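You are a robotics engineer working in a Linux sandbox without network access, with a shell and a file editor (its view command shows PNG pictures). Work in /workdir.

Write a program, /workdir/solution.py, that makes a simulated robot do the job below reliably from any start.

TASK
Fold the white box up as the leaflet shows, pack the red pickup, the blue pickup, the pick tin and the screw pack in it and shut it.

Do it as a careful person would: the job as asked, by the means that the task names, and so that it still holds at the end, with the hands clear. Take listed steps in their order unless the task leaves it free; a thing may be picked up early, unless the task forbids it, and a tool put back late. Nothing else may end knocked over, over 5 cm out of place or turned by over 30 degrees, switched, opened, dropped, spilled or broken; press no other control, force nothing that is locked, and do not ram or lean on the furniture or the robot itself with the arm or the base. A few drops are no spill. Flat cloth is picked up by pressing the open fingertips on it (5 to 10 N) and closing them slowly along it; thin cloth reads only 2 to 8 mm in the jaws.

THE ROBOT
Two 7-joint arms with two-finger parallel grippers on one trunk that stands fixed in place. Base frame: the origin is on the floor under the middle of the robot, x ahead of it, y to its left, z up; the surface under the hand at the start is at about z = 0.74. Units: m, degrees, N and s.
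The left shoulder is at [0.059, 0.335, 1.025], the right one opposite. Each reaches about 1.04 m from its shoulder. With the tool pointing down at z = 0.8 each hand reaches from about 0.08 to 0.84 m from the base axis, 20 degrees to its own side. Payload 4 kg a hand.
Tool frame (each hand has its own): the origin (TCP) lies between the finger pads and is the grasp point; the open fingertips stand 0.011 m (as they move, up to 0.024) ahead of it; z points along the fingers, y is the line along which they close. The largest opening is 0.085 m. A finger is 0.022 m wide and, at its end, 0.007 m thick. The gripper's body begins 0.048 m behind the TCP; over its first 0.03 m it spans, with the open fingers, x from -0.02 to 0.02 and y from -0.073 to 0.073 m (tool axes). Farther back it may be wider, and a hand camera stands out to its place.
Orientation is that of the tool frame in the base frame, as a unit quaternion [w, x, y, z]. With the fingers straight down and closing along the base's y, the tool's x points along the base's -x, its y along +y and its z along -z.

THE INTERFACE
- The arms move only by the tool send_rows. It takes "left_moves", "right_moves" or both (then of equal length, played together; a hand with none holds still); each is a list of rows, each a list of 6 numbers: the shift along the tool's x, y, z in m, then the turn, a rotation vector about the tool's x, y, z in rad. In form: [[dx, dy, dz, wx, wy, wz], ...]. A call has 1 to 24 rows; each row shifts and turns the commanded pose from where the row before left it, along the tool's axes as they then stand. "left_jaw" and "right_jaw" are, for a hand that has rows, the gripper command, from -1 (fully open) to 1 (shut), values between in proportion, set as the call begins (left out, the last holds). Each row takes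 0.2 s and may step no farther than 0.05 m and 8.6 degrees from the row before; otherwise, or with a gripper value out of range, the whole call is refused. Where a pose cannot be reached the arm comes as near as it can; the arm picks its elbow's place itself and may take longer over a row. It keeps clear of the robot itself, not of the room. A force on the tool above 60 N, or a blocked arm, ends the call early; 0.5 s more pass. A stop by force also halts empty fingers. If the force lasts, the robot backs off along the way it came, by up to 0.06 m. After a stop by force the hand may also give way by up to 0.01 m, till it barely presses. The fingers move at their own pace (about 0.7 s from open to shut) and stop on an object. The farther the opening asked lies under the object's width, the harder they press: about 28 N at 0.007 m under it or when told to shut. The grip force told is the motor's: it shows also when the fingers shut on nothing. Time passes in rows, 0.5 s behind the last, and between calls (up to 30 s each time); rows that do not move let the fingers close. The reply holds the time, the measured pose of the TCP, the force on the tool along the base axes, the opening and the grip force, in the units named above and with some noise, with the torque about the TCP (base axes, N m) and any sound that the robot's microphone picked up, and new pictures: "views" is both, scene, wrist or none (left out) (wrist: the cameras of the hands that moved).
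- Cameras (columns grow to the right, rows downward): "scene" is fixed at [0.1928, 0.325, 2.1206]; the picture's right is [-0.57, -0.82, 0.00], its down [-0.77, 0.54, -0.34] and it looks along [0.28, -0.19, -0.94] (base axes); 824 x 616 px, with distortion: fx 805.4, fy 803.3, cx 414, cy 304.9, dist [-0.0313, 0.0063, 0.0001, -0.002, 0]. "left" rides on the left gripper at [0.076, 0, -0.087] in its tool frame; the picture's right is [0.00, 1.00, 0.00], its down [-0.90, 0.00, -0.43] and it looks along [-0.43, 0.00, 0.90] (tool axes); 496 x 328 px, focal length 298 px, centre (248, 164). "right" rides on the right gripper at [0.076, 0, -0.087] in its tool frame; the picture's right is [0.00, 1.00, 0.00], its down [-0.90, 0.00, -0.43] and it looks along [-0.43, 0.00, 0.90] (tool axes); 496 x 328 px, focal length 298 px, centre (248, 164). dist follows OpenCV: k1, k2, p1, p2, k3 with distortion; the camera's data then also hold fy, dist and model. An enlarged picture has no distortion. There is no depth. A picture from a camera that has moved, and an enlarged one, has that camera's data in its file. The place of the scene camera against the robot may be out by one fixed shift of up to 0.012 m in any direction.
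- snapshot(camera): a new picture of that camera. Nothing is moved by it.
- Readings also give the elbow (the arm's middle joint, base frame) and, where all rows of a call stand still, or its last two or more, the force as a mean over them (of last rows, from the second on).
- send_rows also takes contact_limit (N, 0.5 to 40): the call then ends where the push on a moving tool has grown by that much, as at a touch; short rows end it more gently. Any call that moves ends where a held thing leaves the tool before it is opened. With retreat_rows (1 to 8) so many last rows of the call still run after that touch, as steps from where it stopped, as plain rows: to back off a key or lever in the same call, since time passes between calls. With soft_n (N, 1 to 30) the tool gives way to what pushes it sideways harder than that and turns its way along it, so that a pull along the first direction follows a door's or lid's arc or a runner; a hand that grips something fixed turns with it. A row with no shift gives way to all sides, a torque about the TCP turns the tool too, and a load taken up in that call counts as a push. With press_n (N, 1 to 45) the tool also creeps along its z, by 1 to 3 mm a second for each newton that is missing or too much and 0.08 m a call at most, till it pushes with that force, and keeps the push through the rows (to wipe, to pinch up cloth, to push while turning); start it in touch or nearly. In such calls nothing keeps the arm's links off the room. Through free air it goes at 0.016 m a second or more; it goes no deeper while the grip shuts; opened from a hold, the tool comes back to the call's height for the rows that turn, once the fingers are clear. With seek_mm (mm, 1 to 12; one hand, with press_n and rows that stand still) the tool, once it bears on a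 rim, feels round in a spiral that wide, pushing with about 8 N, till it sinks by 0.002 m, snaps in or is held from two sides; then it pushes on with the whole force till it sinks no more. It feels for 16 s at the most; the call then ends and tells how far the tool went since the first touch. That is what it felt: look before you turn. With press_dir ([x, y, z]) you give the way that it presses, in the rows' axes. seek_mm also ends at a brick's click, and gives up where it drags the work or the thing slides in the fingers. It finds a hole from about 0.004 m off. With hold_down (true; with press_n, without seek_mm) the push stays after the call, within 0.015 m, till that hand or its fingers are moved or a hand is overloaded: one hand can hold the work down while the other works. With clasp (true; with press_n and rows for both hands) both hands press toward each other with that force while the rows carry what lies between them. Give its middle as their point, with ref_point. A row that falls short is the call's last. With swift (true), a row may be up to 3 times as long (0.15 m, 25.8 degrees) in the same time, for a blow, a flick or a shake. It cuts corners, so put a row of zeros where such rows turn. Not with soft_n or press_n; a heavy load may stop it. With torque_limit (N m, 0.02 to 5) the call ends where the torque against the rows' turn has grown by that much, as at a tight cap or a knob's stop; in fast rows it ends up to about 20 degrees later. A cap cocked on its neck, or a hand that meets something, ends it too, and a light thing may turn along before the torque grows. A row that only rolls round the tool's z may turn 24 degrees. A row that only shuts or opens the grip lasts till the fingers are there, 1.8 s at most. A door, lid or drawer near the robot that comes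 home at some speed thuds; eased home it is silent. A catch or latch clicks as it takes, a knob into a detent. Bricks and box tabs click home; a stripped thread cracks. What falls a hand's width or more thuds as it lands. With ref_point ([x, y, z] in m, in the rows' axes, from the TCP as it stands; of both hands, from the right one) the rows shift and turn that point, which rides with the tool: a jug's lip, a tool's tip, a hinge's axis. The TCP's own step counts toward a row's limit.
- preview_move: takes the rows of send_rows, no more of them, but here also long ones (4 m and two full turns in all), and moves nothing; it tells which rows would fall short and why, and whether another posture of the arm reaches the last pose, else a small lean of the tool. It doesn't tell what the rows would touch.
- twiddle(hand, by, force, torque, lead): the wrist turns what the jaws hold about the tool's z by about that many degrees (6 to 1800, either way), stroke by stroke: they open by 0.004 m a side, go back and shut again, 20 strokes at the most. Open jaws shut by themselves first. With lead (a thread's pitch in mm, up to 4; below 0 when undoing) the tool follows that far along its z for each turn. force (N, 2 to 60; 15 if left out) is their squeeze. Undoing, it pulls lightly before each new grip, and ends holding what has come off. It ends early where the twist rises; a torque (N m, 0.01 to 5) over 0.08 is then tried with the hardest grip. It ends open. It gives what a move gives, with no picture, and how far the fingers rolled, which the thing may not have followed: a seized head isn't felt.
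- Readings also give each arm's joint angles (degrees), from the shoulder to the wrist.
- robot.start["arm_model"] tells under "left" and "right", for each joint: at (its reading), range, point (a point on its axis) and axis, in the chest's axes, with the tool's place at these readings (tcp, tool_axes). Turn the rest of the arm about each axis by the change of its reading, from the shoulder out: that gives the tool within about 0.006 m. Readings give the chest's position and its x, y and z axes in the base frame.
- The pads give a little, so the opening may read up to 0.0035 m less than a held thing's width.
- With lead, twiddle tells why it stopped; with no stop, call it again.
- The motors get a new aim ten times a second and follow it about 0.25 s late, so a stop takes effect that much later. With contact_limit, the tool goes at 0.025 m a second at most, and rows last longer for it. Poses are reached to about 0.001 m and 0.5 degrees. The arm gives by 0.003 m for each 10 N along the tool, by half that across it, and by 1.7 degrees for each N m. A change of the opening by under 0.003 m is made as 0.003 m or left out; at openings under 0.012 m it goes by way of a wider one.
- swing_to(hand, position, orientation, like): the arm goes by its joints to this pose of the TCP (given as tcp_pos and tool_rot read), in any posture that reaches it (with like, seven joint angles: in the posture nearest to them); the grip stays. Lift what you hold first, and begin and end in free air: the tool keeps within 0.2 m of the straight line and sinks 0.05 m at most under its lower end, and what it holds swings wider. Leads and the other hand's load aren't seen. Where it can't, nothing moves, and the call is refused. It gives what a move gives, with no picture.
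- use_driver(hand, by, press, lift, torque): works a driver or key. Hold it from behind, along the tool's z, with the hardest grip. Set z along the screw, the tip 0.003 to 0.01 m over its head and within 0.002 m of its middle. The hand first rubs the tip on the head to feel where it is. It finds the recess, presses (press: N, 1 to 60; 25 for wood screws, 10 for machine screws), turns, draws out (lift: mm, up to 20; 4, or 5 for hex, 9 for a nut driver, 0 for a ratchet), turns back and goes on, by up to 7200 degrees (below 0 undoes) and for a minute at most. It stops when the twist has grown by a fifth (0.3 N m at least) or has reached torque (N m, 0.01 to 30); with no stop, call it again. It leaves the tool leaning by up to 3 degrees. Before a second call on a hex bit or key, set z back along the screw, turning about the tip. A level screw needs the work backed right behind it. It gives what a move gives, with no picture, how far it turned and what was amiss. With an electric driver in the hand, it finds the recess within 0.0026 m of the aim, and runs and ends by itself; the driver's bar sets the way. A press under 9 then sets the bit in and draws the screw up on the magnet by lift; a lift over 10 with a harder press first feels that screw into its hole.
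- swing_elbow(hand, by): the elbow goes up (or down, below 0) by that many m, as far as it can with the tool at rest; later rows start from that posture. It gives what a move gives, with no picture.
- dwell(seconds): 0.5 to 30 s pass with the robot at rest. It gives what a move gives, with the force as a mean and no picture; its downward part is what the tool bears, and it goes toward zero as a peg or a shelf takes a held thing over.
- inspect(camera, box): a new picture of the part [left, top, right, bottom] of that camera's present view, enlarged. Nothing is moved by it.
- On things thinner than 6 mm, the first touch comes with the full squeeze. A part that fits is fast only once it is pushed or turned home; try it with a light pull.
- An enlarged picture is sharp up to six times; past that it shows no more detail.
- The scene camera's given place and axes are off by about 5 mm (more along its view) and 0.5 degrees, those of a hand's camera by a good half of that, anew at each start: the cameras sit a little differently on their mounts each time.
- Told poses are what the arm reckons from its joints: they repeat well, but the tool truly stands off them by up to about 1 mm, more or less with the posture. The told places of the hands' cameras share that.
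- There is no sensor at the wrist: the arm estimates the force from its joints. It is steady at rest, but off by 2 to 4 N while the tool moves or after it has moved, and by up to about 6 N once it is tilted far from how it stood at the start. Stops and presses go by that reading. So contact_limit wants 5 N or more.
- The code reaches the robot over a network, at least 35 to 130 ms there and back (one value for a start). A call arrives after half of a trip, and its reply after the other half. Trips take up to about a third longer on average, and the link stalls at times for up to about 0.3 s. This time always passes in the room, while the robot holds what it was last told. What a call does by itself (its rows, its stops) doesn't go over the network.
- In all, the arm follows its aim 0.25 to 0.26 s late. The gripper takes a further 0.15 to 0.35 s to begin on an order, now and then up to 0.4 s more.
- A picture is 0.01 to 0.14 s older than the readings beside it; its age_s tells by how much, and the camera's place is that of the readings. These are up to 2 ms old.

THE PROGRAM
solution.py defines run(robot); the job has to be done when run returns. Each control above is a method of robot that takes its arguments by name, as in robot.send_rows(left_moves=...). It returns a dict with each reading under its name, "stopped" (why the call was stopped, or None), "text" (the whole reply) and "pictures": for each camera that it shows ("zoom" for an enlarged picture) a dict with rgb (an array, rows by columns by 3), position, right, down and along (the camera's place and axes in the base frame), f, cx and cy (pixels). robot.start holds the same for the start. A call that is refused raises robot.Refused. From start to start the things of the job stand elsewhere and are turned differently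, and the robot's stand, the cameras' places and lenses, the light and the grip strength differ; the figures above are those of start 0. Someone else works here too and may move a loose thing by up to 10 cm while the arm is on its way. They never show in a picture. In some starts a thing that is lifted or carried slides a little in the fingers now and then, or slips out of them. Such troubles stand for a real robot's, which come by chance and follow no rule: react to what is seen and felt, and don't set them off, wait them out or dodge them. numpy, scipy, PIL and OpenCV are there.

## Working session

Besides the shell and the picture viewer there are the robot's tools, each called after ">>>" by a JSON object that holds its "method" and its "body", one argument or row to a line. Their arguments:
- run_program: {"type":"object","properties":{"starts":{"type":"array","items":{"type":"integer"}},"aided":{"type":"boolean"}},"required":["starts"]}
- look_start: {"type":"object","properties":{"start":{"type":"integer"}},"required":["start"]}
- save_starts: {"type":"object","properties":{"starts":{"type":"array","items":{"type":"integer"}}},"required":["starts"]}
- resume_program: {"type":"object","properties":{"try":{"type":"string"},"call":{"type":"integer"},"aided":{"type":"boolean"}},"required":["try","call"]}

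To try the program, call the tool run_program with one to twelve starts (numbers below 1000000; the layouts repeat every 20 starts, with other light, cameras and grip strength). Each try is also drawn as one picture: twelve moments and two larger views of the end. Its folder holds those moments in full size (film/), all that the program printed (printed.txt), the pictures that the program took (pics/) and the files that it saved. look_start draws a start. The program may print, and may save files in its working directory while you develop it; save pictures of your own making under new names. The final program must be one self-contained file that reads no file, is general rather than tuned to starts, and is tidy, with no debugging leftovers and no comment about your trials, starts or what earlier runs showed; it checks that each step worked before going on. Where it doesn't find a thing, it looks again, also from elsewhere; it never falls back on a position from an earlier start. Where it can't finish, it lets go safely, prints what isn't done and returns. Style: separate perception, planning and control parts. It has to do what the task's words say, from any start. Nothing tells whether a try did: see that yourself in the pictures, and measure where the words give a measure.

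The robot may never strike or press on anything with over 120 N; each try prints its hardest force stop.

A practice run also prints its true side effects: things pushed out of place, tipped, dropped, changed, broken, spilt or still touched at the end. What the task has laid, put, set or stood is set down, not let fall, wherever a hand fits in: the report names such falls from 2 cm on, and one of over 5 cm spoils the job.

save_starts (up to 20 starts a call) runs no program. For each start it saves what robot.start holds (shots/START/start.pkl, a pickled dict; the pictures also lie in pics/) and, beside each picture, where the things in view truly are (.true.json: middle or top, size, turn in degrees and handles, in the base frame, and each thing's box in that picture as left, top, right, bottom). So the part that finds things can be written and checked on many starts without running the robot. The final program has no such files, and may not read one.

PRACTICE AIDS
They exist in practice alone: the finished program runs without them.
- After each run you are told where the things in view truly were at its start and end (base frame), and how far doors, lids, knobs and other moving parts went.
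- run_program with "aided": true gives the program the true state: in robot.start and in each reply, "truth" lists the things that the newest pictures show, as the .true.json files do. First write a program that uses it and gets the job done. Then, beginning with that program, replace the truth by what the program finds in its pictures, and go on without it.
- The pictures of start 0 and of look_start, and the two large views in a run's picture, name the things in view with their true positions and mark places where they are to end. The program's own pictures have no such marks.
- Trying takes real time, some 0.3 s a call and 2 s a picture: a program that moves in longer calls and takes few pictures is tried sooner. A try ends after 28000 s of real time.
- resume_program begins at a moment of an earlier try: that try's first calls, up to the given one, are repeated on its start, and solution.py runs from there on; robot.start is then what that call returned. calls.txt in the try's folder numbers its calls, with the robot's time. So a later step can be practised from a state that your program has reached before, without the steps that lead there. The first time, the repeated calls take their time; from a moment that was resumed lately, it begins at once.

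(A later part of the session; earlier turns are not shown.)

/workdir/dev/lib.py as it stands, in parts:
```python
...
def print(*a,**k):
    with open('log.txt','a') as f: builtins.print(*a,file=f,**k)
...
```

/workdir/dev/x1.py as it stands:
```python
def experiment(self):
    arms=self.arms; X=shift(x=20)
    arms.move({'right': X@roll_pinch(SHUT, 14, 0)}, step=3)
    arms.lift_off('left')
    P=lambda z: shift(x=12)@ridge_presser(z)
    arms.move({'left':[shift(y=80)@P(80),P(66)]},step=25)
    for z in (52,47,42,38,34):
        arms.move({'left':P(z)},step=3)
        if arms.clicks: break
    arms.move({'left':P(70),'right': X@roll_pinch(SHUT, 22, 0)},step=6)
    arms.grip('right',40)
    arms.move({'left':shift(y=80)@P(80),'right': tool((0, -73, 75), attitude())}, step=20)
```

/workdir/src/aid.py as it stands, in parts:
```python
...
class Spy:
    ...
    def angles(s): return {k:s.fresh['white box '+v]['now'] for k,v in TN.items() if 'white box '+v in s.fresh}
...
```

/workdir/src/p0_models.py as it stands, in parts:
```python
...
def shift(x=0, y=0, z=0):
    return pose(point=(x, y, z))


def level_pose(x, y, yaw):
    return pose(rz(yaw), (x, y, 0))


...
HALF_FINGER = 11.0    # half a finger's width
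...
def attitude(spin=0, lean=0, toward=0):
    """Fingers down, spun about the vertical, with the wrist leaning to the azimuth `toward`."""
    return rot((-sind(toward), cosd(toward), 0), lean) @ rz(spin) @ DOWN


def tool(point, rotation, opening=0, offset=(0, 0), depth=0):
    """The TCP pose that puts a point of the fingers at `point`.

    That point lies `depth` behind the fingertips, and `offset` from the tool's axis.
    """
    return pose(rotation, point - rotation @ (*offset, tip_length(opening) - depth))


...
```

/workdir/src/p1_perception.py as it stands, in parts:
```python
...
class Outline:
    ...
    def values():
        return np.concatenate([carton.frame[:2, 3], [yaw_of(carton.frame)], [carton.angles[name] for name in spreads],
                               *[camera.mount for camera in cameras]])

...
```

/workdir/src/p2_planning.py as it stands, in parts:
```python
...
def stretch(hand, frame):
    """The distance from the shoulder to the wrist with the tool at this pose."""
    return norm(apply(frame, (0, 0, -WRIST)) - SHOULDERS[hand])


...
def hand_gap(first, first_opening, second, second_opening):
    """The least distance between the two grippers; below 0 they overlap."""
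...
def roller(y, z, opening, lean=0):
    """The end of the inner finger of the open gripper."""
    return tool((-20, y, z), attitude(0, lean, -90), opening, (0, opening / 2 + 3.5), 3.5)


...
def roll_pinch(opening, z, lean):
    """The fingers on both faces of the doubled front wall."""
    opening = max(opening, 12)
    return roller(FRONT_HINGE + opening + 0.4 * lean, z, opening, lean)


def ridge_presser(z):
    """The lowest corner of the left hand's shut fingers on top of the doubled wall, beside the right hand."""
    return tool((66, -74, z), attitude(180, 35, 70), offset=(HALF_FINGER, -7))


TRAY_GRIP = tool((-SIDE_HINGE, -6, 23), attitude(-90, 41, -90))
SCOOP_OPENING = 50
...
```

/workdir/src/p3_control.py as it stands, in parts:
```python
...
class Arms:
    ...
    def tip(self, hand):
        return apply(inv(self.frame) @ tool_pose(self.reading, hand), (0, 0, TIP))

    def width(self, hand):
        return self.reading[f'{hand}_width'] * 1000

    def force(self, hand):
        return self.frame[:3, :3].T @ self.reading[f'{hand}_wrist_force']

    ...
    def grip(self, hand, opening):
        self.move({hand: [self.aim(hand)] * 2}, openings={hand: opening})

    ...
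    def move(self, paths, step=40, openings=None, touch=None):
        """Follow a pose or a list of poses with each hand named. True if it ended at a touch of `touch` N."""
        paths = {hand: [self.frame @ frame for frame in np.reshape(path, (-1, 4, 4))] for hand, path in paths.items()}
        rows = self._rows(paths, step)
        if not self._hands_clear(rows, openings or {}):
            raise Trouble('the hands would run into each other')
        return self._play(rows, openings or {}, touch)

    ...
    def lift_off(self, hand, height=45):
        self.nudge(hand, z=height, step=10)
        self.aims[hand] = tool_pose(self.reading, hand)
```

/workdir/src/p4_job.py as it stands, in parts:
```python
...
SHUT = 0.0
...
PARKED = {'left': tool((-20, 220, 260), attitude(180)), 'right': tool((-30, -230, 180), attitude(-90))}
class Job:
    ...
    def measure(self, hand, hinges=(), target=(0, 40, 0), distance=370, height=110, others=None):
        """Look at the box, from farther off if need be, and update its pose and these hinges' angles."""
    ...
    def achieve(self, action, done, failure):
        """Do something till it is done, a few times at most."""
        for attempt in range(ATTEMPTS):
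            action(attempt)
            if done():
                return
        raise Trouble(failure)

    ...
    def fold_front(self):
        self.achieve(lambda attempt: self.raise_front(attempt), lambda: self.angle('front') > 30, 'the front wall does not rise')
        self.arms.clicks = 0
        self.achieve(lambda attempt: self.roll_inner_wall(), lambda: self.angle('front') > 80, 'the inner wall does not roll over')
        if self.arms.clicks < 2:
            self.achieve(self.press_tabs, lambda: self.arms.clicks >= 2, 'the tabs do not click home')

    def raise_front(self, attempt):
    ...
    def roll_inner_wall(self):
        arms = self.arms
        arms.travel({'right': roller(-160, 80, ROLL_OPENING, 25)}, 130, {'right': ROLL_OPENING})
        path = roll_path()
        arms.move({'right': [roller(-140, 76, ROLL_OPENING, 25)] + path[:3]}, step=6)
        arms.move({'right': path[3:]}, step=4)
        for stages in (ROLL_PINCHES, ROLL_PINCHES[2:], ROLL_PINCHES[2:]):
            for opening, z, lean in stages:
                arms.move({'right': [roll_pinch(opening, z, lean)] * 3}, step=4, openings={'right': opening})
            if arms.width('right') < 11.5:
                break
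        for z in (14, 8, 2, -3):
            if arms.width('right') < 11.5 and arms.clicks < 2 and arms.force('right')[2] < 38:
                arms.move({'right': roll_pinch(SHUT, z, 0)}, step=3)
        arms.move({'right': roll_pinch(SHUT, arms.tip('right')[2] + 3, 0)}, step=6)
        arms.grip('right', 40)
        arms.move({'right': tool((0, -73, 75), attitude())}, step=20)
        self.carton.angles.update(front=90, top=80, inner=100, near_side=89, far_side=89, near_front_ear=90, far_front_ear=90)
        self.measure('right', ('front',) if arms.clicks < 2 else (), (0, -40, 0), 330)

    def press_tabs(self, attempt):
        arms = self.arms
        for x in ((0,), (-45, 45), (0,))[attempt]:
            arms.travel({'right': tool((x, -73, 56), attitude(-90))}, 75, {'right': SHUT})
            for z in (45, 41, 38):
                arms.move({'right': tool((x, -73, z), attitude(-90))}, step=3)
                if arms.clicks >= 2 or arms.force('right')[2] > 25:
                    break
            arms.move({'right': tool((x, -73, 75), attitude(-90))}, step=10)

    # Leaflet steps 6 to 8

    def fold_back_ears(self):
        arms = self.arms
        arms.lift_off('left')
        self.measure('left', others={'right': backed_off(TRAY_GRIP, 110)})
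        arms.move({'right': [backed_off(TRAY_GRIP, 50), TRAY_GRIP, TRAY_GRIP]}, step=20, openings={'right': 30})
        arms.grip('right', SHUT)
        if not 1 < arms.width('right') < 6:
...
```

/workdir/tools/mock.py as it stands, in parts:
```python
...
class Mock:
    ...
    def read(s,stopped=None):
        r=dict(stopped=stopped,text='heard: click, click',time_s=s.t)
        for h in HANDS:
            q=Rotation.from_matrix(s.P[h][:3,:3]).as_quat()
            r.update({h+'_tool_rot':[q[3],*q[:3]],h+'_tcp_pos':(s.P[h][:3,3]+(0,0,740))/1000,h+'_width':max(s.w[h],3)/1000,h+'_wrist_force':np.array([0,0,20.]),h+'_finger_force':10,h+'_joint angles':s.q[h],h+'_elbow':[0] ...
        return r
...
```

```bash
cd /workdir; cat src/aid.py; cat ps pr sm; ./ps 056 | tail -30
```

```text
# ---------------- development overlay ----------------
import pickle, builtins, sys, traceback, time, copy
np.set_printoptions(suppress=True, linewidth=220, precision=1)
def log(*a):
    with open('log.txt','a') as f: builtins.print(*a,file=f)
TN={'near_side':'left side','far_side':'right side','near_front_ear':'left front ear','far_front_ear':'right front ear','near_back_ear':'left back ear','far_back_ear':'right back ear',
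    'front':'front wall','top':'wall top','inner':'inner wall','back':'back wall','lid':'lid','flap':'lid flap','near_wing':'left lid wing','far_wing':'right lid wing'}
SHORT=dict(zip(TN,'ns fs nfe ffe nbe fbe fr top in bk lid fl nw fw'.split()))
fmt=lambda v:'['+' '.join(f'{x:.1f}' for x in v)+']'
fm0=lambda v:'['+' '.join(f'{x:.0f}' for x in v)+']'
CALLS={}
class Spy:
    def __init__(s,robot): s.robot=robot; s.start=robot.start; s.Refused=robot.Refused; s.truth={}; s.fresh={}; s.n=N0; s.note(robot.start)
    def note(s,r):
        if r.get('truth'): s.fresh={t['name']:t for t in r['truth']}; s.truth.update(s.fresh)
    def __getattr__(s,name):
        f=getattr(s.robot,name)
        def call(**k):
            j=s.job
            if j.carton: CALLS[s.n]=(s.step,pickle.dumps((j.carton.__dict__,j.items,j.arms.frame,j.arms.aims)))
            r=f(**k); s.n+=1; s.note(r); return r
        return call
    def angles(s): return {k:s.fresh['white box '+v]['now'] for k,v in TN.items() if 'white box '+v in s.fresh}
    def frame(s):
        b=s.truth['white box']; A=[(0,0)]; B=[b['centre'][:2]]; ang={k:s.truth['white box '+v]['now'] for k,v in TN.items() if 'white box '+v in s.truth}
        for k,v in TN.items():
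            t=s.fresh.get('white box '+v)
            if t and 'white box' in s.fresh and (k in('near_side','far_side','front','back') or (k in('lid','flap') and abs(ang['back'])<2)): A.append(PANELS[k].pivot[:2]); B.append(t['pivot'][:2])
        A=np.array(A,float); B=np.array(B)*1000; a=A-A.mean(0); c=B-B.mean(0)
        yaw=b['yaw'] if len(A)<3 else np.clip(np.degrees(np.arctan2((a[:,0]*c[:,1]-a[:,1]*c[:,0]).sum(),(a*c).sum())),b['yaw']-.5,b['yaw']+.5)
        return level_pose(*(B.mean(0)-rz(yaw)[:2,:2]@A.mean(0)),yaw)
def caller():
    f=sys._getframe()
    while f and f.f_code.co_name!='experiment' and not (isinstance(f.f_locals.get('self'),Job) and f.f_code.co_name not in('view','look','measure','hold_floor')): f=f.f_back
    return f'{f.f_code.co_name}:{f.f_lineno}' if f else ''
_play=Arms._play
def play(s,rows,openings,touch):
    try: return _play(s,rows,openings,touch)
    finally:
        r=s.reading; out=[]
        for h in rows:
            e=s.tip(h)-apply(s.aim(h),(0,0,TIP)); q=r[h+'_joint angles']
            out.append(f"{h[0]} {fmt(s.tip(h))} e{fm0(e)} F{fm0(s.force(h))} w{s.width(h):.0f}"+(f" g{s.squeeze(h):.0f}" if s.squeeze(h)>3 and s.width(h)>1 else '')+f" s{stretch(h,s.aims[h]):.0f} J{q[2]:.0f},{q[5]:.0f},{q[6]:.0f}"+(f" E{r['left_elbow'][1]:.2f}" if h=='left' else ''))
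        ang=s.robot.angles() if hasattr(s.robot,'angles') else {}
        old=getattr(s,'ang',{}); ch={k:v for k,v in ang.items() if abs(v-old.get(k,0))>2.5}; s.ang={**old,**ch}
        log(s.robot.n,caller(),' | '.join(out),'STOP '+re.sub(r'stopped in|the force on the tool','',r['stopped'])[:70] if r['stopped'] else '',*[l[:60] for l in r['text'].split('\n') if 'heard' in l],*[f'{SHORT[k]}={v:.0f}' for k,v in ch.items()])
Arms._play=play
_sw=Arms._swing
def sw(s,hand,path):
    t=s.reading['time_s']; _sw(s,hand,path); r=s.reading
    if VERBOSE: log(s.robot.n,'swing',fm0(r[hand+'_joint angles']),f"E{r['left_elbow'][1]:.2f} {r['time_s']-t:.1f}s")
Arms._swing=sw; VERBOSE=False
_hg=hand_gap; GAPS=[]
def hand_gap(*a): GAPS.append(_hg(*a)); return GAPS[-1]
_hc=Arms._hands_clear
def hc(s,*a):
    GAPS.clear(); r=_hc(s,*a)
    if len(a)<3 and (not r or min(GAPS)<3): log('  GAP',caller(),r,fm0(GAPS))
    return r
Arms._hands_clear=hc
_view=Job.view; RECORD=[]
def view(s,hand):
    v=_view(s,hand); v.tag=f'{s.robot.n:03d}_{caller().split(":")[0]}'; v.hand=hand; v.truth=s.robot.fresh
    v.reading={k:x for k,x in s.arms.reading.items() if k not in('pictures','truth')}
    pic=dict(v.picture); pic['rgb']=cv2.imencode('.png',pic['rgb'])[1]
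    ok='white box' in s.robot.fresh
    with open('views.pkl','ab') as f: pickle.dump(dict(tag=v.tag,hand=hand,picture=pic,reading=v.reading,truth=v.truth,frame=s.robot.frame() if ok else None,angles=s.robot.angles(),
        guess=None if s.carton is None else (s.carton.frame,dict(s.carton.angles)),mount=s.cameras[hand].mount,wood=s.cameras[hand].wood),f)
    return v
Job.view=view
def state(s): return ' '.join(f'{SHORT[k]}={v:.0f}' for k,v in s.items() if abs(v)>2.5)
def pstr(F): return fmt([*F[:2,3],yaw_of(F)])
_fit=Job.fit
def fit(s,views,hinges):
    before=s.carton.frame; known='white box' in s.robot.fresh
    with open('fits.txt','a') as f: builtins.print(views[0].tag,*hinges,file=f)
    if not TRUTH:
        r=_fit(s,views,hinges)
        log('  FIT',views[0].tag,'moved',pstr(inv(before)@s.carton.frame),' '.join(f'{SHORT[k]}={s.carton.angles[k]:.0f}' for k in hinges),*(['err',pstr(inv(s.robot.frame())@s.carton.frame),'true',state(s.robot.angles())] if known else []))
        return r
    if known: s.carton.frame=s.robot.frame()
    s.carton.angles.update(s.robot.angles())
    log('  FIT',views[0].tag,pstr(s.carton.frame),'moved',pstr(inv(before)@s.carton.frame),state(s.carton.angles)); return True
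Job.fit=fit
if TRUTH:
    def calibrate(s,views): s.carton.frame=s.robot.frame()
    Job.calibrate=calibrate
else:
    _cal=Job.calibrate
    def calibrate(s,views):
        _cal(s,views)
        if 'white box' in s.robot.truth: log('  CAL err',pstr(inv(s.robot.frame())@s.carton.frame),*[fmt(c.mount) for c in s.cameras.values()])
    Job.calibrate=calibrate
for _n in('choose_folding_site','choose_packing_site','choose_parking'):
    def _w(f=globals()[_n],n=_n):
        def g(*a):
            r=f(*a); log('  PLAN',n,*((pstr(r[0]),r[1],'from',pstr(a[1]),'front',a[0].front,'wall',a[0].wall) if isinstance(r,tuple) else (pstr(r),))); return r
        return g
    globals()[_n]=_w()
def run(robot):
    if RESUME: robot.start['pictures']={h:{'rgb':np.full((9,9,3),99,np.uint8)} for h in HANDS}
    spy=Spy(robot); job=Job(spy); spy.job=job; t0=time.time()
    if RESUME:
        job.cameras,job.bench,job.carton,job.items,job.arms.frame,job.arms.aims=RESUME
        job.cameras={h:Camera.__new__(Camera) for h in HANDS}
        for h in HANDS: job.cameras[h].__dict__=RESUME[0][h]
        job.bench=Bench.__new__(Bench); job.bench.__dict__=RESUME[1]; job.carton=Carton(None); job.carton.__dict__=RESUME[2]
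    else:
        pickle.dump({k:v for k,v in robot.start.items() if k!='pictures'}|{'pictures':{h:robot.start['pictures'][h] for h in HANDS}},open('start.pkl','wb'))
    for i,(name,step) in enumerate(job.steps()):
        if i<FIRST or i>LAST: continue
        spy.step=i
        if EXPERIMENT and i==FIRST: step=lambda:EXPERIMENT(job)
        log('STEP',i,name,'call',spy.n,f't={job.arms.reading["time_s"]:.0f} real={time.time()-t0:.0f}')
        if job.bench: pickle.dump((spy.n,({h:c.__dict__ for h,c in job.cameras.items()},job.bench.__dict__,job.carton.__dict__,job.items,job.arms.frame,job.arms.aims)),open(f'state{i}.pkl','wb'))
        try: step()
        except Exception as e:
            log('FAIL',i,repr(e)[:300],[(f.name,f.lineno) for f in traceback.extract_tb(e.__traceback__)][1:-1]); builtins.print('FAIL',i,repr(e)[:200])
            if not isinstance(e,Trouble): log(traceback.format_exc()[-900:])
            break
    else: builtins.print('DONE')
    CALLS[spy.n]=(spy.step,pickle.dumps((job.carton.__dict__,job.items,job.arms.frame,job.arms.aims))); pickle.dump(CALLS,open('calls.pkl','wb'))
    log('END call',spy.n,f't={job.arms.reading["time_s"]:.0f} real={time.time()-t0:.0f}',state(spy.angles()))
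#!/bin/bash
# short log
/workdir/pr ${1:-last} "${2:-.}" 400 | sed -E 's/ s[0-9]+ J[-0-9,]+//g; s/ E0\.[0-9]+//g; s/experiment:[0-9]+ //; s/\.[0-9]([] ])/\1/g; s/  +/ /g' | cut -c1-${3:-150}
#!/bin/bash
# pr RUN|last [regex] [width]
if [ "$1" = last ]; then d=$(ls -d /workdir/runs/* | sort -V | tail -1); else d=$(ls -d /workdir/runs/${1%%.*}_start$([[ $1 == *.* ]] && echo ${1##*.} || echo "*") | head -1); fi
grep -E "${2:-.}" $d/log.txt | cut -c1-${3:-190}
#!/bin/bash
# sm RUN [regex]: summary of all starts of a run
for d in $(ls -d /workdir/runs/$1_* | sort -V); do echo "== $(basename $d)"; grep -E "${2:-FAIL|END|Error}" $d/log.txt | sed -E 's/ s[0-9]+ J[-0-9,]+//g; s/ E0\.[0-9]+//g; s/  +/ /g' | cut -c1-${3:-220}; done
STEP 4 raise the front wall and lock the inner wall call 148 t=330 real=0
149 r [0 -74 21] e[1 -0 11] F[-5 -8 17] w9 g26 ns=88 fs=88 nfe=90 ffe=90 fr=90 top=60 in=120
150 l [-3 49 40] e[-1 -1 -1] F[0 -1 1] w0 
151 l [68 -78 71] e[0 0 -1] F[-1 -1 2] w0 
152 l [67 -78 57] e[0 0 -0] F[-1 1 2] w0 
153 l [67 -79 54] e[-0 -0 1] F[-1 1 3] w0 
154 l [67 -79 54] e[-0 -0 6] F[-3 2 12] w0 
155 l [67 -79 54] e[-0 -0 10] F[-7 3 18] w0 
156 l [67 -79 54] e[-0 -0 14] F[-9 4 25] w0 
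157 l [68 -79 75] e[0 0 0] F[-1 -2 1] w0 | r [2 -71 21] e[2 2 3] F[0 -1 4] w9 g26 
158 r [0 -73 19] e[1 1 0] F[-1 1 2] w40 fr=87 top=49 in=98
159 l [68 0 86] e[0 0 0] F[-1 -2 1] w0 | r [0 -72 75] e[1 1 1] F[1 -0 -1] w40 ns=79 fs=80 nfe=79 ffe=79 fr=51 top=35 in=71
END call 159 t=347 real=23 ns=79 fs=80 nfe=79 ffe=79 fr=51 top=35 in=71
```

```bash
cd /workdir; ./ps 053 'roll_inner|raise_front' 170 | tail -32; echo; ./ps 055.2 'roll_inner|raise_front|FIT' 170 | tail -44 | head -36
```

```text
122 raise_front:1244 r [-0 -192 6] e[-1 1 -0] F[-1 0 -1] w0 ns=75 fs=75 nfe=79 ffe=79
123 raise_front:1245 r [0 -192 0] e[0 0 0] F[-1 -1 -0] w0 STOP row 7 (right hand): changed by as much as was asked; the commanded p
124 raise_front:1247 l [0 50 9] e[1 1 6] F[-4 3 15] w0 
125 raise_front:1247 l [0 50 9] e[0 1 13] F[-6 5 30] w0 
126 raise_front:1247 l [0 50 9] e[0 0 13] F[-6 5 30] w0 
127 raise_front:1249 r [0 -189 0] e[0 -10 0] F[-3 -15 3] w0 
129 raise_front:1251 r [0 -155 50] e[1 -3 4] F[-2 -7 6] w0 top=57 in=14
130 raise_front:1252 r [-0 -198 8] e[-0 0 0] F[0 1 1] w0 top=28 in=-0
131 raise_front:1253 r [0 -166 8] e[0 1 -0] F[-0 -1 0] w0 top=31
133 raise_front:1254 r [0 -62 77] e[0 0 1] F[1 -2 -2] w0 nfe=90 ffe=90 fr=80 top=50 in=8
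135 raise_front:1256 r [-0 -184 75] e[-0 1 0] F[0 1 1] w0 nfe=79 fr=44 top=29 in=2
136 raise_front:1258 r [0 -80 206] e[0 1 -0] F[-1 -0 -2] w85 ffe=79
 FIT 138_raise_front [508 150 -2] moved [2 -0 -0] fr=44 top=26 ns=74 nfe=79 fs=74 ffe=79
139 roll_inner_wall:1262 r [-0 -180 63] e[-1 1 -0] F[0 -1 -1] w46 
140 roll_inner_wall:1264 r [-0 -103 77] e[-0 1 0] F[-1 -1 1] w46 nfe=84 ffe=84 fr=72 top=37
142 roll_inner_wall:1265 r [0 -66 29] e[0 2 3] F[2 -0 2] w46 ns=90 fs=90 nfe=92 ffe=92 fr=90 top=93 in=32
143 roll_inner_wall:1268 r [-0 -62 25] e[-0 2 2] F[1 -0 4] w36 top=97 in=35
144 roll_inner_wall:1268 r [-0 -67 23] e[-0 2 3] F[-0 0 4] w29 g4 nfe=90 ffe=90 in=51
145 roll_inner_wall:1268 r [-0 -71 22] e[-0 3 3] F[1 2 4] w26 g10 in=62
146 roll_inner_wall:1268 r [-0 -71 22] e[-0 4 2] F[-0 3 1] w22 g11 top=85 in=76
147 roll_inner_wall:1268 r [-0 -72 23] e[-0 4 1] F[-0 3 -0] w17 g9 top=75 in=93
148 roll_inner_wall:1268 r [-0 -74 23] e[-0 1 1] F[0 -2 2] w10 g26 top=70 in=110
149 roll_inner_wall:1268 r [-0 -74 23] e[-0 -0 2] F[-0 -3 3] w9 g26 
150 roll_inner_wall:1273 r [-0 -74 23] e[-0 0 13] F[-4 -7 20] w9 g26 
151 roll_inner_wall:1273 r [-0 -73 23] e[-0 0 18] F[-6 -9 29] w10 g26 top=74 in=107
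152 roll_inner_wall:1273 r [0 -73 19] e[1 0 21] F[-5 -9 33] w10 g26 heard: click, click top=81 in=100
153 roll_inner_wall:1274 r [0 -74 19] e[1 -0 0] F[1 -2 -0] w10 g26 
154 roll_inner_wall:1275 r [-0 -73 19] e[-0 1 0] F[1 -1 -1] w40 
155 roll_inner_wall:1276 r [-0 -72 75] e[-0 1 0] F[-2 0 -2] w40 
156 roll_inner_wall:1278 r [-0 -60 196] e[-0 1 -1] F[0 1 -2] w85 
 FIT 158_roll_inner_wall [508 149 -2] moved [0 -0 -0] fr=90 top=80 in=99 ns=89 nfe=90 fs=89 ffe=90

166 roll_inner_wall:1548 r [0 -71 24] e[1 4 4] F[0 1 3] w34 g8 
167 roll_inner_wall:1548 r [0 -72 24] e[1 3 3] F[0 2 2] w34 g8 nfe=87 fr=56
168 roll_inner_wall:1548 r [1 -73 25] e[1 2 3] F[-0 2 2] w34 g7 
169 roll_inner_wall:1548 r [1 -71 25] e[1 2 3] F[-1 1 4] w34 g7 
170 roll_inner_wall:1548 r [1 -73 25] e[0 0 0] F[-1 -1 1] w34 g7 STOP row 4 (right hand): the held thing left the tool; the commanded pose nfe=91 ffe=91
171 roll_inner_wall:1548 r [1 -72 24] e[1 3 4] F[0 2 5] w34 g6 
172 roll_inner_wall:1548 r [1 -73 24] e[1 3 3] F[-2 3 2] w34 g7 nfe=88 ffe=88
173 roll_inner_wall:1548 r [0 -72 24] e[1 3 2] F[-2 2 2] w34 g7 in=84
174 roll_inner_wall:1548 r [0 -71 24] e[1 2 3] F[-0 2 1] w34 g6 
176 roll_inner_wall:1548 r [1 -73 24] e[1 1 5] F[-1 -1 6] w34 g8 nfe=93 ffe=93
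177 roll_inner_wall:1548 r [1 -72 23] e[1 3 3] F[2 0 4] w34 g7 
178 roll_inner_wall:1548 r [0 -73 23] e[1 2 2] F[-0 -0 1] w34 g7 nfe=89 ffe=89
179 roll_inner_wall:1548 r [1 -73 23] e[0 0 0] F[0 0 -1] w34 g7 STOP row 3 (right hand): the held thing left the tool; the commanded pose 
180 roll_inner_wall:1548 r [0 -73 23] e[0 0 2] F[1 2 2] w34 g7 
181 roll_inner_wall:1554 r [0 -74 23] e[0 -0 1] F[-0 0 2] w34 g7 fr=53
182 roll_inner_wall:1555 r [0 -73 25] e[0 0 2] F[-0 1 4] w47 nfe=86 fr=49
183 roll_inner_wall:1556 r [-0 -73 74] e[-0 -1 -0] F[0 -0 -3] w40 ns=79 fs=80 nfe=78 ffe=78 top=35 in=70
184 roll_inner_wall:1558 r [0 -61 196] e[0 -1 -1] F[1 1 -1] w85 
 FIT 186_roll_inner_wall moved [-0 -6 -0] fr=47 err [-0 -1 -0] true ns=79 fs=80 nfe=78 ffe=78 fr=47 in=70
187 roll_inner_wall:1542 r [-0 -181 63] e[-0 -0 -0] F[0 -1 -0] w46 
188 roll_inner_wall:1544 r [-0 -103 77] e[-0 0 0] F[-0 -1 -0] w46 
190 roll_inner_wall:1545 r [0 -69 30] e[0 -0 4] F[-1 -2 5] w52 g4 ns=83 fs=83 nfe=103 ffe=103 fr=64 top=39 in=73
191 roll_inner_wall:1548 r [0 -63 26] e[1 0 4] F[-0 -1 7] w42 g3 
192 roll_inner_wall:1548 r [0 -68 24] e[1 1 4] F[-0 -1 6] w37 g5 ns=90 fs=90 nfe=93 ffe=93 fr=58 in=82
193 roll_inner_wall:1548 r [0 -71 24] e[0 3 5] F[-1 3 6] w36 g7 nfe=91
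194 roll_inner_wall:1548 r [0 -73 24] e[0 2 4] F[0 3 4] w36 g5 nfe=88 ffe=88 fr=54
195 roll_inner_wall:1548 r [0 -74 24] e[1 1 3] F[1 1 3] w36 g4 
196 roll_inner_wall:1548 r [0 -74 24] e[0 1 2] F[2 2 3] w35 g4 fr=51
197 roll_inner_wall:1548 r [0 -73 23] e[0 0 2] F[1 -1 2] w35 g4 
198 roll_inner_wall:1548 r [1 -73 25] e[0 0 0] F[-0 -2 2] w34 STOP row 4 (right hand): the held thing left the tool; the commanded pose 
199 roll_inner_wall:1548 r [1 -72 25] e[1 2 5] F[0 0 7] w34 g6 nfe=90
200 roll_inner_wall:1548 r [1 -73 24] e[1 2 3] F[-1 2 6] w34 g5 
201 roll_inner_wall:1548 r [0 -73 23] e[1 2 2] F[1 3 4] w34 g5 nfe=88
202 roll_inner_wall:1548 r [0 -72 23] e[1 1 2] F[1 2 4] w34 g5 
204 roll_inner_wall:1548 r [1 -73 22] e[2 0 3] F[1 -1 5] w34 g6 fr=54
205 roll_inner_wall:1548 r [1 -74 22] e[1 1 2] F[1 0 2] w34 g6 
```

```bash
cd /workdir; ./ps 055.2 'roll_inner|raise_front|FIT' 170 | grep -E '^1[2-5][0-9]|FIT 1[2-5]' | head -32; ls runs/055_start2 runs/055_start2/film | head -50; python3 - <<'E'
import pickle
d=pickle.load(open('/workdir/shots/2/start.pkl','rb'))
import json,glob
f=glob.glob('/workdir/shots/2/pics/*scene*true.json')[0]
for t in json.load(open(f)) if isinstance(json.load(open(f)),list) else json.load(open(f)).values():
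    print(str(t)[:260])
E
```

```text
 FIT 120_action moved [2 -0 -0] nfe=79 ffe=79 ns=73 fs=76 err [-0 -0 -0] true ns=74 fs=76 nfe=78 ffe=78
121 raise_front:1524 r [1 -192 6] e[1 1 -1] F[1 -1 -1] w0 
122 raise_front:1525 r [1 -192 0] e[1 1 0] F[-0 -0 1] w0 STOP row 6 (right hand): changed by as much as was asked; the commanded p
123 raise_front:1527 l [0 50 9] e[1 1 6] F[-2 3 17] w0 
124 raise_front:1527 l [1 50 9] e[1 1 12] F[-4 4 28] w0 
125 raise_front:1527 l [1 50 9] e[1 0 13] F[-4 4 30] w0 
126 raise_front:1529 r [1 -188 0] e[1 -9 0] F[-2 -14 4] w0 
128 raise_front:1531 r [1 -155 50] e[1 -2 4] F[-1 -7 7] w0 top=53 in=18
129 raise_front:1532 r [0 -197 8] e[1 1 0] F[1 -0 -0] w0 top=25 in=5
130 raise_front:1533 r [0 -166 8] e[1 1 -0] F[-0 0 0] w0 
132 raise_front:1534 r [0 -61 78] e[0 1 1] F[1 -2 1] w0 nfe=89 ffe=88 fr=80 top=46 in=13
134 raise_front:1536 r [1 -183 75] e[1 1 0] F[0 -1 -1] w0 nfe=78 fr=44 top=26 in=7
135 raise_front:1538 r [0 -80 207] e[1 0 0] F[-1 -1 -2] w85 ffe=78
 FIT 137_raise_front moved [2 -0 -0] fr=45 top=25 err [-0 0 -0] true ns=74 fs=75 nfe=78 ffe=78 fr=44 in=7
138 roll_inner_wall:1542 r [0 -180 62] e[0 1 -1] F[-1 1 1] w46 
139 roll_inner_wall:1544 r [0 -102 77] e[0 2 0] F[-1 -1 -1] w46 nfe=83 ffe=83 fr=71 top=34
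141 roll_inner_wall:1545 r [0 -65 29] e[1 3 3] F[1 1 2] w47 ns=86 fs=86 nfe=91 ffe=91 fr=89 top=61 in=66
142 roll_inner_wall:1548 r [0 -62 25] e[1 1 3] F[-1 0 3] w37 in=74
143 roll_inner_wall:1548 r [1 -68 23] e[1 2 3] F[-1 0 5] w28 in=90
144 roll_inner_wall:1548 r [1 -72 22] e[1 1 3] F[1 -0 3] w23 g3 in=101
145 roll_inner_wall:1548 r [0 -73 21] e[1 1 1] F[1 0 2] w19 in=107
146 roll_inner_wall:1548 r [0 -74 21] e[1 1 -0] F[1 1 -3] w14 in=114
147 roll_inner_wall:1548 r [0 -74 22] e[1 1 0] F[1 -3 -1] w10 g26 in=120
148 roll_inner_wall:1548 r [0 -74 22] e[1 -0 0] F[-0 -3 0] w9 g26 
149 roll_inner_wall:1553 r [0 -74 22] e[1 -0 11] F[-5 -8 17] w9 g26 
150 roll_inner_wall:1553 r [0 -74 22] e[1 -0 17] F[-6 -10 26] w9 g26 
151 roll_inner_wall:1553 r [0 -74 21] e[1 0 23] F[-9 -14 35] w9 g26 
152 roll_inner_wall:1553 r [2 -74 16] e[2 -0 23] F[-9 -12 35] w9 g26 
153 roll_inner_wall:1554 r [2 -74 16] e[2 -0 0] F[1 -2 -0] w9 g25 
154 roll_inner_wall:1555 r [-0 -72 17] e[-0 2 1] F[-2 1 1] w40 top=50 in=101
155 roll_inner_wall:1556 r [0 -71 75] e[1 1 0] F[-0 -1 -2] w40 ns=79 fs=80 nfe=79 ffe=79 fr=51 top=35 in=70
156 roll_inner_wall:1558 r [0 -60 197] e[1 1 0] F[-1 -1 -1] w85 
runs/055_start2:
calls.pkl
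calls.txt
film
film.png
fits.txt
log.txt
pics
printed.txt
solution.py
start.pkl
state1.pkl
state2.pkl
state3.pkl
state4.pkl
views.pkl

runs/055_start2/film:
00_0s.png
01_27s.png
02_46s.png
03_71s.png
04_93s.png
05_124s.png
06_155s.png
07_202s.png
08_255s.png
09_321s.png
10_377s.png
11_446s.png
0.0
[{'name': 'white box', 'centre': [0.504, 0.146, 0.741], 'size': [0.173, 0.153, 0.003], 'yaw': -2.0, 'tilt': 0, 'foot_top_z': [0.74, 0.743], 'box': [276, 242, 432, 397]}, {'name': 'red pickup', 'centre': [0.416, -0.113, 0.75], 'size': [0.089, 0.038, 0.021], 'ya
```

```bash
cd /workdir; cat > /tmp/t.py <<'E'
exec(''.join(open(f'/workdir/src/{f}').read() for f in ('p0_models.py','p1_perception.py','p2_planning.py')))
for rxx in (-20,-35,-45):
  R=shift(x=rxx+20)@roll_pinch(0,20,0)
  for spin,lean,tow in ((180,0,90),(180,12,90),(180,20,90),(180,15,45),(150,12,90),(210,12,90),(225,15,90),(270,20,90),(90,25,90)):
    print(rxx,spin,lean,tow,[round(hand_gap(R,10,tool((x,-69,51),attitude(spin,lean,tow)),0)) for x in (50,60,68)], round(stretch('left',level_pose(600,60,0)@tool((60,-69,51),attitude(spin,lean,tow)))))
E
python3 /tmp/t.py; grep -h "PLAN choose_folding" runs/05[45]*/log.txt
```

```text
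-20 180 0 90 [-20, -10, -4] 700
-20 180 12 90 [-20, -10, -2] 667
-20 180 20 90 [-7, -5, -2] 648
-20 180 15 45 [0, 3, 5] 725
-20 150 12 90 [-20, -15, -11] 667
-20 210 12 90 [-19, -9, -3] 667
-20 225 15 90 [-12, -3, -2] 660
-20 270 20 90 [-9, -9, -7] 648
-20 90 25 90 [-13, -9, -7] 638
-35 180 0 90 [-5, -4, -4] 700
-35 180 12 90 [-5, 3, 3] 667
-35 180 20 90 [-5, 5, 13] 648
-35 180 15 45 [4, 7, 14] 725
-35 150 12 90 [-13, -8, -1] 667
-35 210 12 90 [-4, -3, -2] 667
-35 225 15 90 [-2, 1, 1] 660
-35 270 20 90 [-9, 0, 0] 648
-35 90 25 90 [-8, 0, 6] 638
-45 180 0 90 [-4, -4, 3] 700
-45 180 12 90 [3, 3, 4] 667
-45 180 20 90 [5, 15, 18] 648
-45 180 15 45 [7, 16, 24] 725
-45 150 12 90 [-8, 1, 9] 667
-45 210 12 90 [-3, -2, 4] 667
-45 225 15 90 [1, 3, 11] 660
-45 270 20 90 [0, 0, 0] 648
-45 90 25 90 [0, 6, 6] 638
  PLAN choose_folding_site [526.0 211.4 0.0] ['blue pickup'] from [558.1 231.4 -12.0] front 352 wall 700
  PLAN choose_folding_site [510.0 209.2 0.0] ['pick tin', 'blue pickup'] from [521.8 289.2 28.1] front 304 wall 748
  PLAN choose_folding_site [502.0 155.6 0.0] [] from [502.8 145.6 -2.4] front 352 wall 648
  PLAN choose_folding_site [386.0 258.1 0.0] [] from [358.7 238.1 -27.8] front 204 wall 696
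```

```bash
cd /workdir; sed -i 's/P=lambda z: shift(x=12)@ridge_presser(z)/P=lambda z: shift(x=12,y=5.5)@ridge_presser(z)/; s/for z in (52,47,42,38,34)/for z in (52,47,42,38,34,30,26)/' dev/x1.py; ./mk at=055.2:148 exp=dev/x1.py last=4
```

```text
resume 055_start2 call 148
```

>>> {"method": "resume_program", "body": {
  "try": "055_start2",
  "call": 148,
  "aided": true
}}

```text
start 2: the program ran to its end; ended at 350 s after 13 calls; force stops 0; side effects: none; picture: runs/057_start2/film.png
truly, at the start (base frame, m): white box middle [0.504, 0.146, 0.741], turned -2.0 degrees; red pickup middle [0.416, -0.113, 0.75], turned 70.0 degrees; white box inside top [0.504, 0.147, 0.743], turned -2.0 degrees; blue pickup middle [0.518, -0.115, 0.75], turned 83.0 degrees; pick tin middle [0.604, -0.086, 0.749], turned -160.0 degrees; screw pack middle [0.676, -0.196, 0.749], turned 71.0 degrees; cream dome knob middle [0.51, -0.275, 0.749], turned 90.0 degrees; white box back wall middle [0.508, 0.246, 0.741], turned to -0.0 degrees (shut 90.0, open 0.0); control pot middle [0.489, -0.341, 0.756], turned -82.0 degrees; cream dome knob middle [0.58, -0.275, 0.749], turned 90.0 degrees; white box left back ear middle [0.397, 0.25, 0.741], turned to 0.0 degrees (shut 90.0, open 0.0); control pot middle [0.559, -0.338, 0.756], turned -102.0 degrees; white box lid middle [0.512, 0.342, 0.741], turned to 0.0 degrees (shut 90.0, open 0.0); white box left lid wing middle [0.412, 0.349, 0.741], turned to 0.0 degrees (shut 90.0, open 0.0); white box left side middle [0.393, 0.15, 0.741], turned to 0.0 degrees (shut 90.0, open 0.0); white box right back ear middle [0.618, 0.241, 0.741], turned to 0.0 degrees (shut 90.0, open 0.0)
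truly, at the end (base frame, m): white box middle [0.508, 0.15, 0.742], turned -2.0 degrees; red pickup middle [0.416, -0.113, 0.75], turned 70.0 degrees; white box inside top [0.508, 0.152, 0.743], turned -2.0 degrees; blue pickup middle [0.518, -0.116, 0.75], turned 83.0 degrees; pick tin middle [0.604, -0.086, 0.749], turned -160.0 degrees; screw pack middle [0.676, -0.196, 0.749], turned 71.0 degrees; white box inner wall middle [0.505, 0.065, 0.795], turned to 70.8 degrees (shut 90.0, open 0.0); white box wall top middle [0.504, 0.043, 0.782], turned to 34.9 degrees (shut 90.0, open 0.0); white box front wall middle [0.505, 0.058, 0.76], turned to 51.1 degrees (shut 90.0, open 0.0); white box right side middle [0.599, 0.147, 0.765], turned to 79.8 degrees (shut 90.0, open 0.0); white box left front ear middle [0.442, 0.073, 0.771], turned to 78.7 degrees (shut 90.0, open 0.0); white box right back ear middle [0.603, 0.247, 0.765], turned to -0.8 degrees (shut 90.0, open 0.0); white box left side middle [0.417, 0.153, 0.765], turned to 79.1 degrees (shut 90.0, open 0.0); white box back wall middle [0.512, 0.251, 0.742], turned to 0.0 degrees (shut 90.0, open 0.0); white box left back ear middle [0.42, 0.253, 0.765], turned to -1.1 degrees (shut 90.0, open 0.0); white box right lid wing middle [0.616, 0.345, 0.742], turned to 0.0 degrees (shut 90.0, open 0.0)
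truly, parts that move: white box back wall turns from 90 (shut) to 0 (open) degrees: -0 at the start, -0.2 to -0 on the way, 0 at the end; white box left back ear turns from 90 (shut) to 0 (open) degrees: 0 at the start, -1.1 to 0 on the way, -1.1 at the end; white box lid turns from 90 (shut) to 0 (open) degrees: 0 at the start, 0 to 0.1 on the way, -0 at the end; white box left lid wing turns from 90 (shut) to 0 (open) degrees: 0 at the start, 0 to 0 on the way, 0 at the end; white box left side turns from 90 (shut) to 0 (open) degrees: 0 at the start, 0 to 88 on the way, 79.1 at the end; white box right back ear turns from 90 (shut) to 0 (open) degrees: 0 at the start, -0.8 to 0 on the way, -0.8 at the end; white box wall top turns from 90 (shut) to 0 (open) degrees: 59.7 at the start, 34.9 to 60.9 on the way, 34.9 at the end; white box inner wall turns from 90 (shut) to 0 (open) degrees: 119.7 at the start, 70.8 to 119.7 on the way, 70.8 at the end
DONE
```

```bash
cd /workdir; ./ps last
```

```text
STEP 4 raise the front wall and lock the inner wall call 148 t=330 real=0
149 r [0 -74 21] e[1 -0 11] F[-5 -8 17] w9 g26 ns=88 fs=88 fr=90 top=60 in=120
150 l [-2 49 41] e[-0 -1 -1] F[0 -1 1] w0 
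151 l [67 -73 70] e[-1 1 -1] F[-2 -1 2] w0 
152 l [67 -73 57] e[-0 0 -0] F[-1 1 3] w0 
153 l [67 -73 56] e[-0 0 4] F[-3 3 8] w0 
154 l [67 -73 55] e[-0 0 7] F[-6 4 14] w0 
155 l [68 -75 54] e[1 -2 10] F[-3 0 17] w0 
156 l [69 -76 53] e[1 -3 14] F[-5 -1 21] w0 
157 l [69 -77 53] e[2 -4 17] F[-6 -1 26] w0 
158 l [69 -77 53] e[2 -4 21] F[-8 0 32] w0 
159 l [67 -73 76] e[-0 0 0] F[1 0 0] w0 | r [1 -71 21] e[2 3 3] F[-1 -1 3] w9 g26 
160 r [1 -71 22] e[1 3 4] F[-1 1 1] w40 fr=87 top=48 in=96
161 l [67 6 86] e[0 1 1] F[-4 0 2] w0 | r [0 -71 76] e[1 1 1] F[0 -0 0] w40 ns=79 fs=80 fr=51 top=35 in=71
END call 161 t=350 real=32 ns=79 fs=80 fr=51 top=35 in=71
```

```bash
cd /workdir; python3 - <<'E'
import re
p='src/p2_planning.py'; s=open(p).read()
s=s.replace("return tool((-20, y, z), attitude(0, lean, -90), opening, (0, opening / 2 + 3.5), 3.5)","return tool((-40, y, z), attitude(0, lean, -90), opening, (0, opening / 2 + 3.5), 3.5)")
a=s.index('def ridge_presser'); b=s.index('TRAY_GRIP =')
s=s[:a]+'''def ridge_presser(z):
    """The lower edge of the left hand's shut fingers across the top of the doubled wall, beside the right hand."""
    return tool((70, -69, z), attitude(180, 12, 0), offset=(HALF_FINGER, 0))


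'''+s[b:]
open(p,'w').write(s)
p='src/p4_job.py'; s=open(p).read()
a=s.index("        for z in (14, 8, 2, -3):"); b=s.index("    # Leaflet steps 6 to 8")
s=s[:a]+'''        if arms.width('right') < 11.5:
            self.press_tabs_home()
        arms.grip('right', 40)
        arms.move({'right': roller(-50, 80, 40)}, step=20)
        self.carton.angles.update(front=90, top=80, inner=100, near_side=89, far_side=89, near_front_ear=90, far_front_ear=90)
        self.measure('right', ('front',) if arms.clicks < 2 else (), (0, -40, 0), 330, others={'left': PARKED['left']})

    def press_tabs_home(self):
        """While the right hand pinches the doubled wall, the left presses on its top till the tabs click."""
        arms = self.arms
        arms.move({'right': roll_pinch(SHUT, 14, 0)}, step=3)
        if arms.clicks < 2:
            arms.lift_off('left')
            arms.move({'left': [shift(y=80) @ ridge_presser(80), ridge_presser(66)]}, step=25)
            for z in range(52, 31, -4):
                if arms.clicks < 2 and arms.force('left')[2] < 42:
                    arms.move({'left': ridge_presser(z)}, step=3)
            arms.move({'left': [ridge_presser(66), shift(y=80) @ ridge_presser(80)]}, step=15)
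        arms.move({'right': roll_pinch(SHUT, arms.tip('right')[2] + 3, 0)}, step=6)

'''+s[b:]
s=s.replace('''        if self.arms.clicks < 2:
            self.achieve(self.press_tabs, lambda: self.arms.clicks >= 2, 'the tabs do not click home')
''','')
open(p,'w').write(s)
E
cat > dev/x1.py <<'E'
def experiment(self):
    self.arms.clicks=0; self.roll_inner_wall()
E
./mk at=055.2:137 exp=dev/x1.py last=4
```

```text
resume 055_start2 call 137
```

>>> {"method": "resume_program", "body": {
  "try": "055_start2",
  "call": 137,
  "aided": true
}}

```text
start 2: the program ran to its end; ended at 353 s after 25 calls; force stops 0; side effects: none; picture: runs/058_start2/film.png
truly, at the start (base frame, m): white box middle [0.504, 0.146, 0.741], turned -2.0 degrees; red pickup middle [0.416, -0.113, 0.75], turned 70.0 degrees; white box inside top [0.504, 0.147, 0.743], turned -2.0 degrees; blue pickup middle [0.518, -0.115, 0.75], turned 83.0 degrees; pick tin middle [0.604, -0.086, 0.749], turned -160.0 degrees; screw pack middle [0.676, -0.196, 0.749], turned 71.0 degrees; cream dome knob middle [0.51, -0.275, 0.749], turned 90.0 degrees; white box back wall middle [0.508, 0.246, 0.741], turned to -0.0 degrees (shut 90.0, open 0.0); control pot middle [0.489, -0.341, 0.756], turned -82.0 degrees; cream dome knob middle [0.58, -0.275, 0.749], turned 90.0 degrees; white box left back ear middle [0.397, 0.25, 0.741], turned to 0.0 degrees (shut 90.0, open 0.0); control pot middle [0.559, -0.338, 0.756], turned -102.0 degrees; white box lid middle [0.512, 0.342, 0.741], turned to 0.0 degrees (shut 90.0, open 0.0); white box left lid wing middle [0.412, 0.349, 0.741], turned to 0.0 degrees (shut 90.0, open 0.0); white box left side middle [0.393, 0.15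, 0.741], turned to 0.0 degrees (shut 90.0, open 0.0); white box right back ear middle [0.618, 0.241, 0.741], turned to 0.0 degrees (shut 90.0, open 0.0)
truly, at the end (base frame, m): white box middle [0.508, 0.149, 0.742], turned -2.0 degrees; red pickup middle [0.416, -0.113, 0.75], turned 70.0 degrees; white box inside top [0.508, 0.151, 0.743], turned -2.0 degrees; blue pickup middle [0.518, -0.116, 0.75], turned 83.0 degrees; pick tin middle [0.604, -0.086, 0.749], turned -160.0 degrees; screw pack middle [0.676, -0.196, 0.749], turned 71.0 degrees; white box inner wall middle [0.505, 0.064, 0.795], turned to 70.9 degrees (shut 90.0, open 0.0); white box right side middle [0.599, 0.146, 0.765], turned to 79.8 degrees (shut 90.0, open 0.0); white box left front ear middle [0.443, 0.073, 0.771], turned to 78.7 degrees (shut 90.0, open 0.0); white box wall top middle [0.505, 0.042, 0.782], turned to 35.7 degrees (shut 90.0, open 0.0); white box front wall middle [0.505, 0.057, 0.76], turned to 51.1 degrees (shut 90.0, open 0.0); white box right front ear middle [0.568, 0.068, 0.77], turned to 79.3 degrees (shut 90.0, open 0.0); white box right back ear middle [0.603, 0.246, 0.765], turned to -0.8 degrees (shut 90.0, open 0.0); white box left side middle [0.417, 0.152, 0.765], turned to 79.1 degrees (shut 90.0, open 0.0); white box back wall middle [0.512, 0.25, 0.742], turned to -0.0 degrees (shut 90.0, open 0.0); white box left back ear middle [0.421, 0.253, 0.765], turned to -1.1 degrees (shut 90.0, open 0.0)
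truly, parts that move: white box back wall turns from 90 (shut) to 0 (open) degrees: -0 at the start, -0.7 to 0.2 on the way, -0 at the end; white box left back ear turns from 90 (shut) to 0 (open) degrees: 0 at the start, -3.3 to 0 on the way, -1.1 at the end; white box lid turns from 90 (shut) to 0 (open) degrees: 0 at the start, 0 to 0 on the way, -0 at the end; white box left lid wing turns from 90 (shut) to 0 (open) degrees: 0 at the start, 0 to 0 on the way, 0 at the end; white box left side turns from 90 (shut) to 0 (open) degrees: 0 at the start, 0 to 136.1 on the way, 79.1 at the end; white box right back ear turns from 90 (shut) to 0 (open) degrees: 0 at the start, -5.9 to 0 on the way, -0.8 at the end; white box inner wall turns from 90 (shut) to 0 (open) degrees: 0 at the start, 0 to 119.6 on the way, 70.9 at the end; white box wall top turns from 90 (shut) to 0 (open) degrees: -0 at the start, -0 to 64.2 on the way, 35.7 at the end
FAIL 4 Trouble('the right hand cannot follow its path')
```

```bash
cd /workdir; ./ps last
```

```text
STEP 4 raise the front wall and lock the inner wall call 137 t=306 real=0
138 roll_inner_wall:1553 r [-39 -180 63] e[0 1 -0] F[-1 1 1] w46 ns=74 fs=75 nfe=78 fr=44 top=26 in=7
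139 roll_inner_wall:1555 r [-39 -103 78] e[0 1 1] F[-1 -1 -0] w46 nfe=83 ffe=83 fr=71 top=34
141 roll_inner_wall:1556 r [-39 -66 29] e[0 2 3] F[0 1 4] w47 ns=86 fs=86 nfe=91 ffe=91 fr=88 top=61 in=67
142 roll_inner_wall:1559 r [-39 -62 25] e[0 1 3] F[-0 -1 3] w37 in=72
143 roll_inner_wall:1559 r [-39 -67 23] e[1 2 3] F[-2 1 4] w28 top=64 in=87
144 roll_inner_wall:1559 r [-39 -72 21] e[1 2 2] F[1 -2 3] w24 in=102
145 roll_inner_wall:1559 r [-39 -73 21] e[0 1 1] F[0 -0 0] w18 top=61 in=109
146 roll_inner_wall:1559 r [-40 -74 22] e[-0 1 1] F[1 2 0] w14 in=114
147 roll_inner_wall:1559 r [-39 -74 23] e[1 1 2] F[-1 -3 -1] w10 g25 in=120
148 roll_inner_wall:1559 r [-39 -74 23] e[1 -1 2] F[-1 -3 -0] w9 g24 
149 press_tabs_home:1572 r [-39 -74 23] e[1 -1 13] F[-5 -9 18] w9 g24 
150 press_tabs_home:1574 l [-2 49 40] e[-0 -1 -1] F[1 -1 3] w0 
151 press_tabs_home:1575 l [59 -68 68] e[1 0 0] F[-2 2 2] w0 
152 press_tabs_home:1578 l [59 -68 56] e[0 1 2] F[-1 0 2] w0 
153 press_tabs_home:1578 l [60 -68 54] e[1 1 4] F[0 2 8] w0 
154 press_tabs_home:1578 l [60 -68 54] e[1 1 8] F[-2 3 14] w0 
155 press_tabs_home:1578 l [60 -68 54] e[1 1 12] F[-4 4 20] w0 
156 press_tabs_home:1578 l [60 -68 54] e[2 1 16] F[-6 5 26] w0 
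157 press_tabs_home:1578 l [62 -67 52] e[4 2 19] F[-7 5 31] w0 in=116
158 press_tabs_home:1579 l [58 11 82] e[-0 1 0] F[1 1 -0] w0 top=64
159 press_tabs_home:1580 r [-39 -73 23] e[1 1 1] F[2 1 -1] w9 g25 
160 roll_inner_wall:1564 r [-39 -73 24] e[1 1 2] F[1 1 0] w40 top=48 in=94
161 roll_inner_wall:1565 r [-39 -72 75] e[1 1 1] F[-2 1 -2] w40 ns=79 fs=80 nfe=79 ffe=79 fr=51 top=36 in=71
162 roll_inner_wall:1567 r [-39 -73 93] e[0 0 0] F[0 -1 -1] w85 
FAIL 4 Trouble('the right hand cannot follow its path') [('<lambda>', 1906), ('experiment', 1919), ('roll_inner_wall', 1567), ('measure', 1375), ('loo
END call 162 t=352 real=51 ns=79 fs=80 nfe=79 ffe=79 fr=51 top=36 in=71
```

```bash
cd /workdir; tail -3 runs/058_start2/calls.txt | cut -c1-600
cat > dev/x1.py <<'E'
def experiment(self):
    arms=self.arms
    arms.move({'right': roll_pinch(SHUT, 25, 0)}, step=6)
    arms.grip('right',13)
    for z in range(48, 23, -4):
        if arms.clicks < 2 and arms.force('left')[2] < 42:
            arms.move({'left': ridge_presser(z)}, step=3)
            if arms.tip('left')[2]<50.5: break
    arms.grip('right',0)
    arms.move({'right': roll_pinch(SHUT, 14, 0)}, step=3)
    arms.move({'left': [ridge_presser(66), shift(y=80) @ ridge_presser(80)]}, step=15)
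    arms.move({'right': roll_pinch(SHUT, arms.tip('right')[2] + 3, 0)}, step=6)
    arms.grip('right', 40)
E
./mk at=058.2:152 exp=dev/x1.py last=4
```

```text
160 349.3 s send_rows
161 351.2 s send_rows
162 352.5 s send_rows
resume 058_start2 call 152
```

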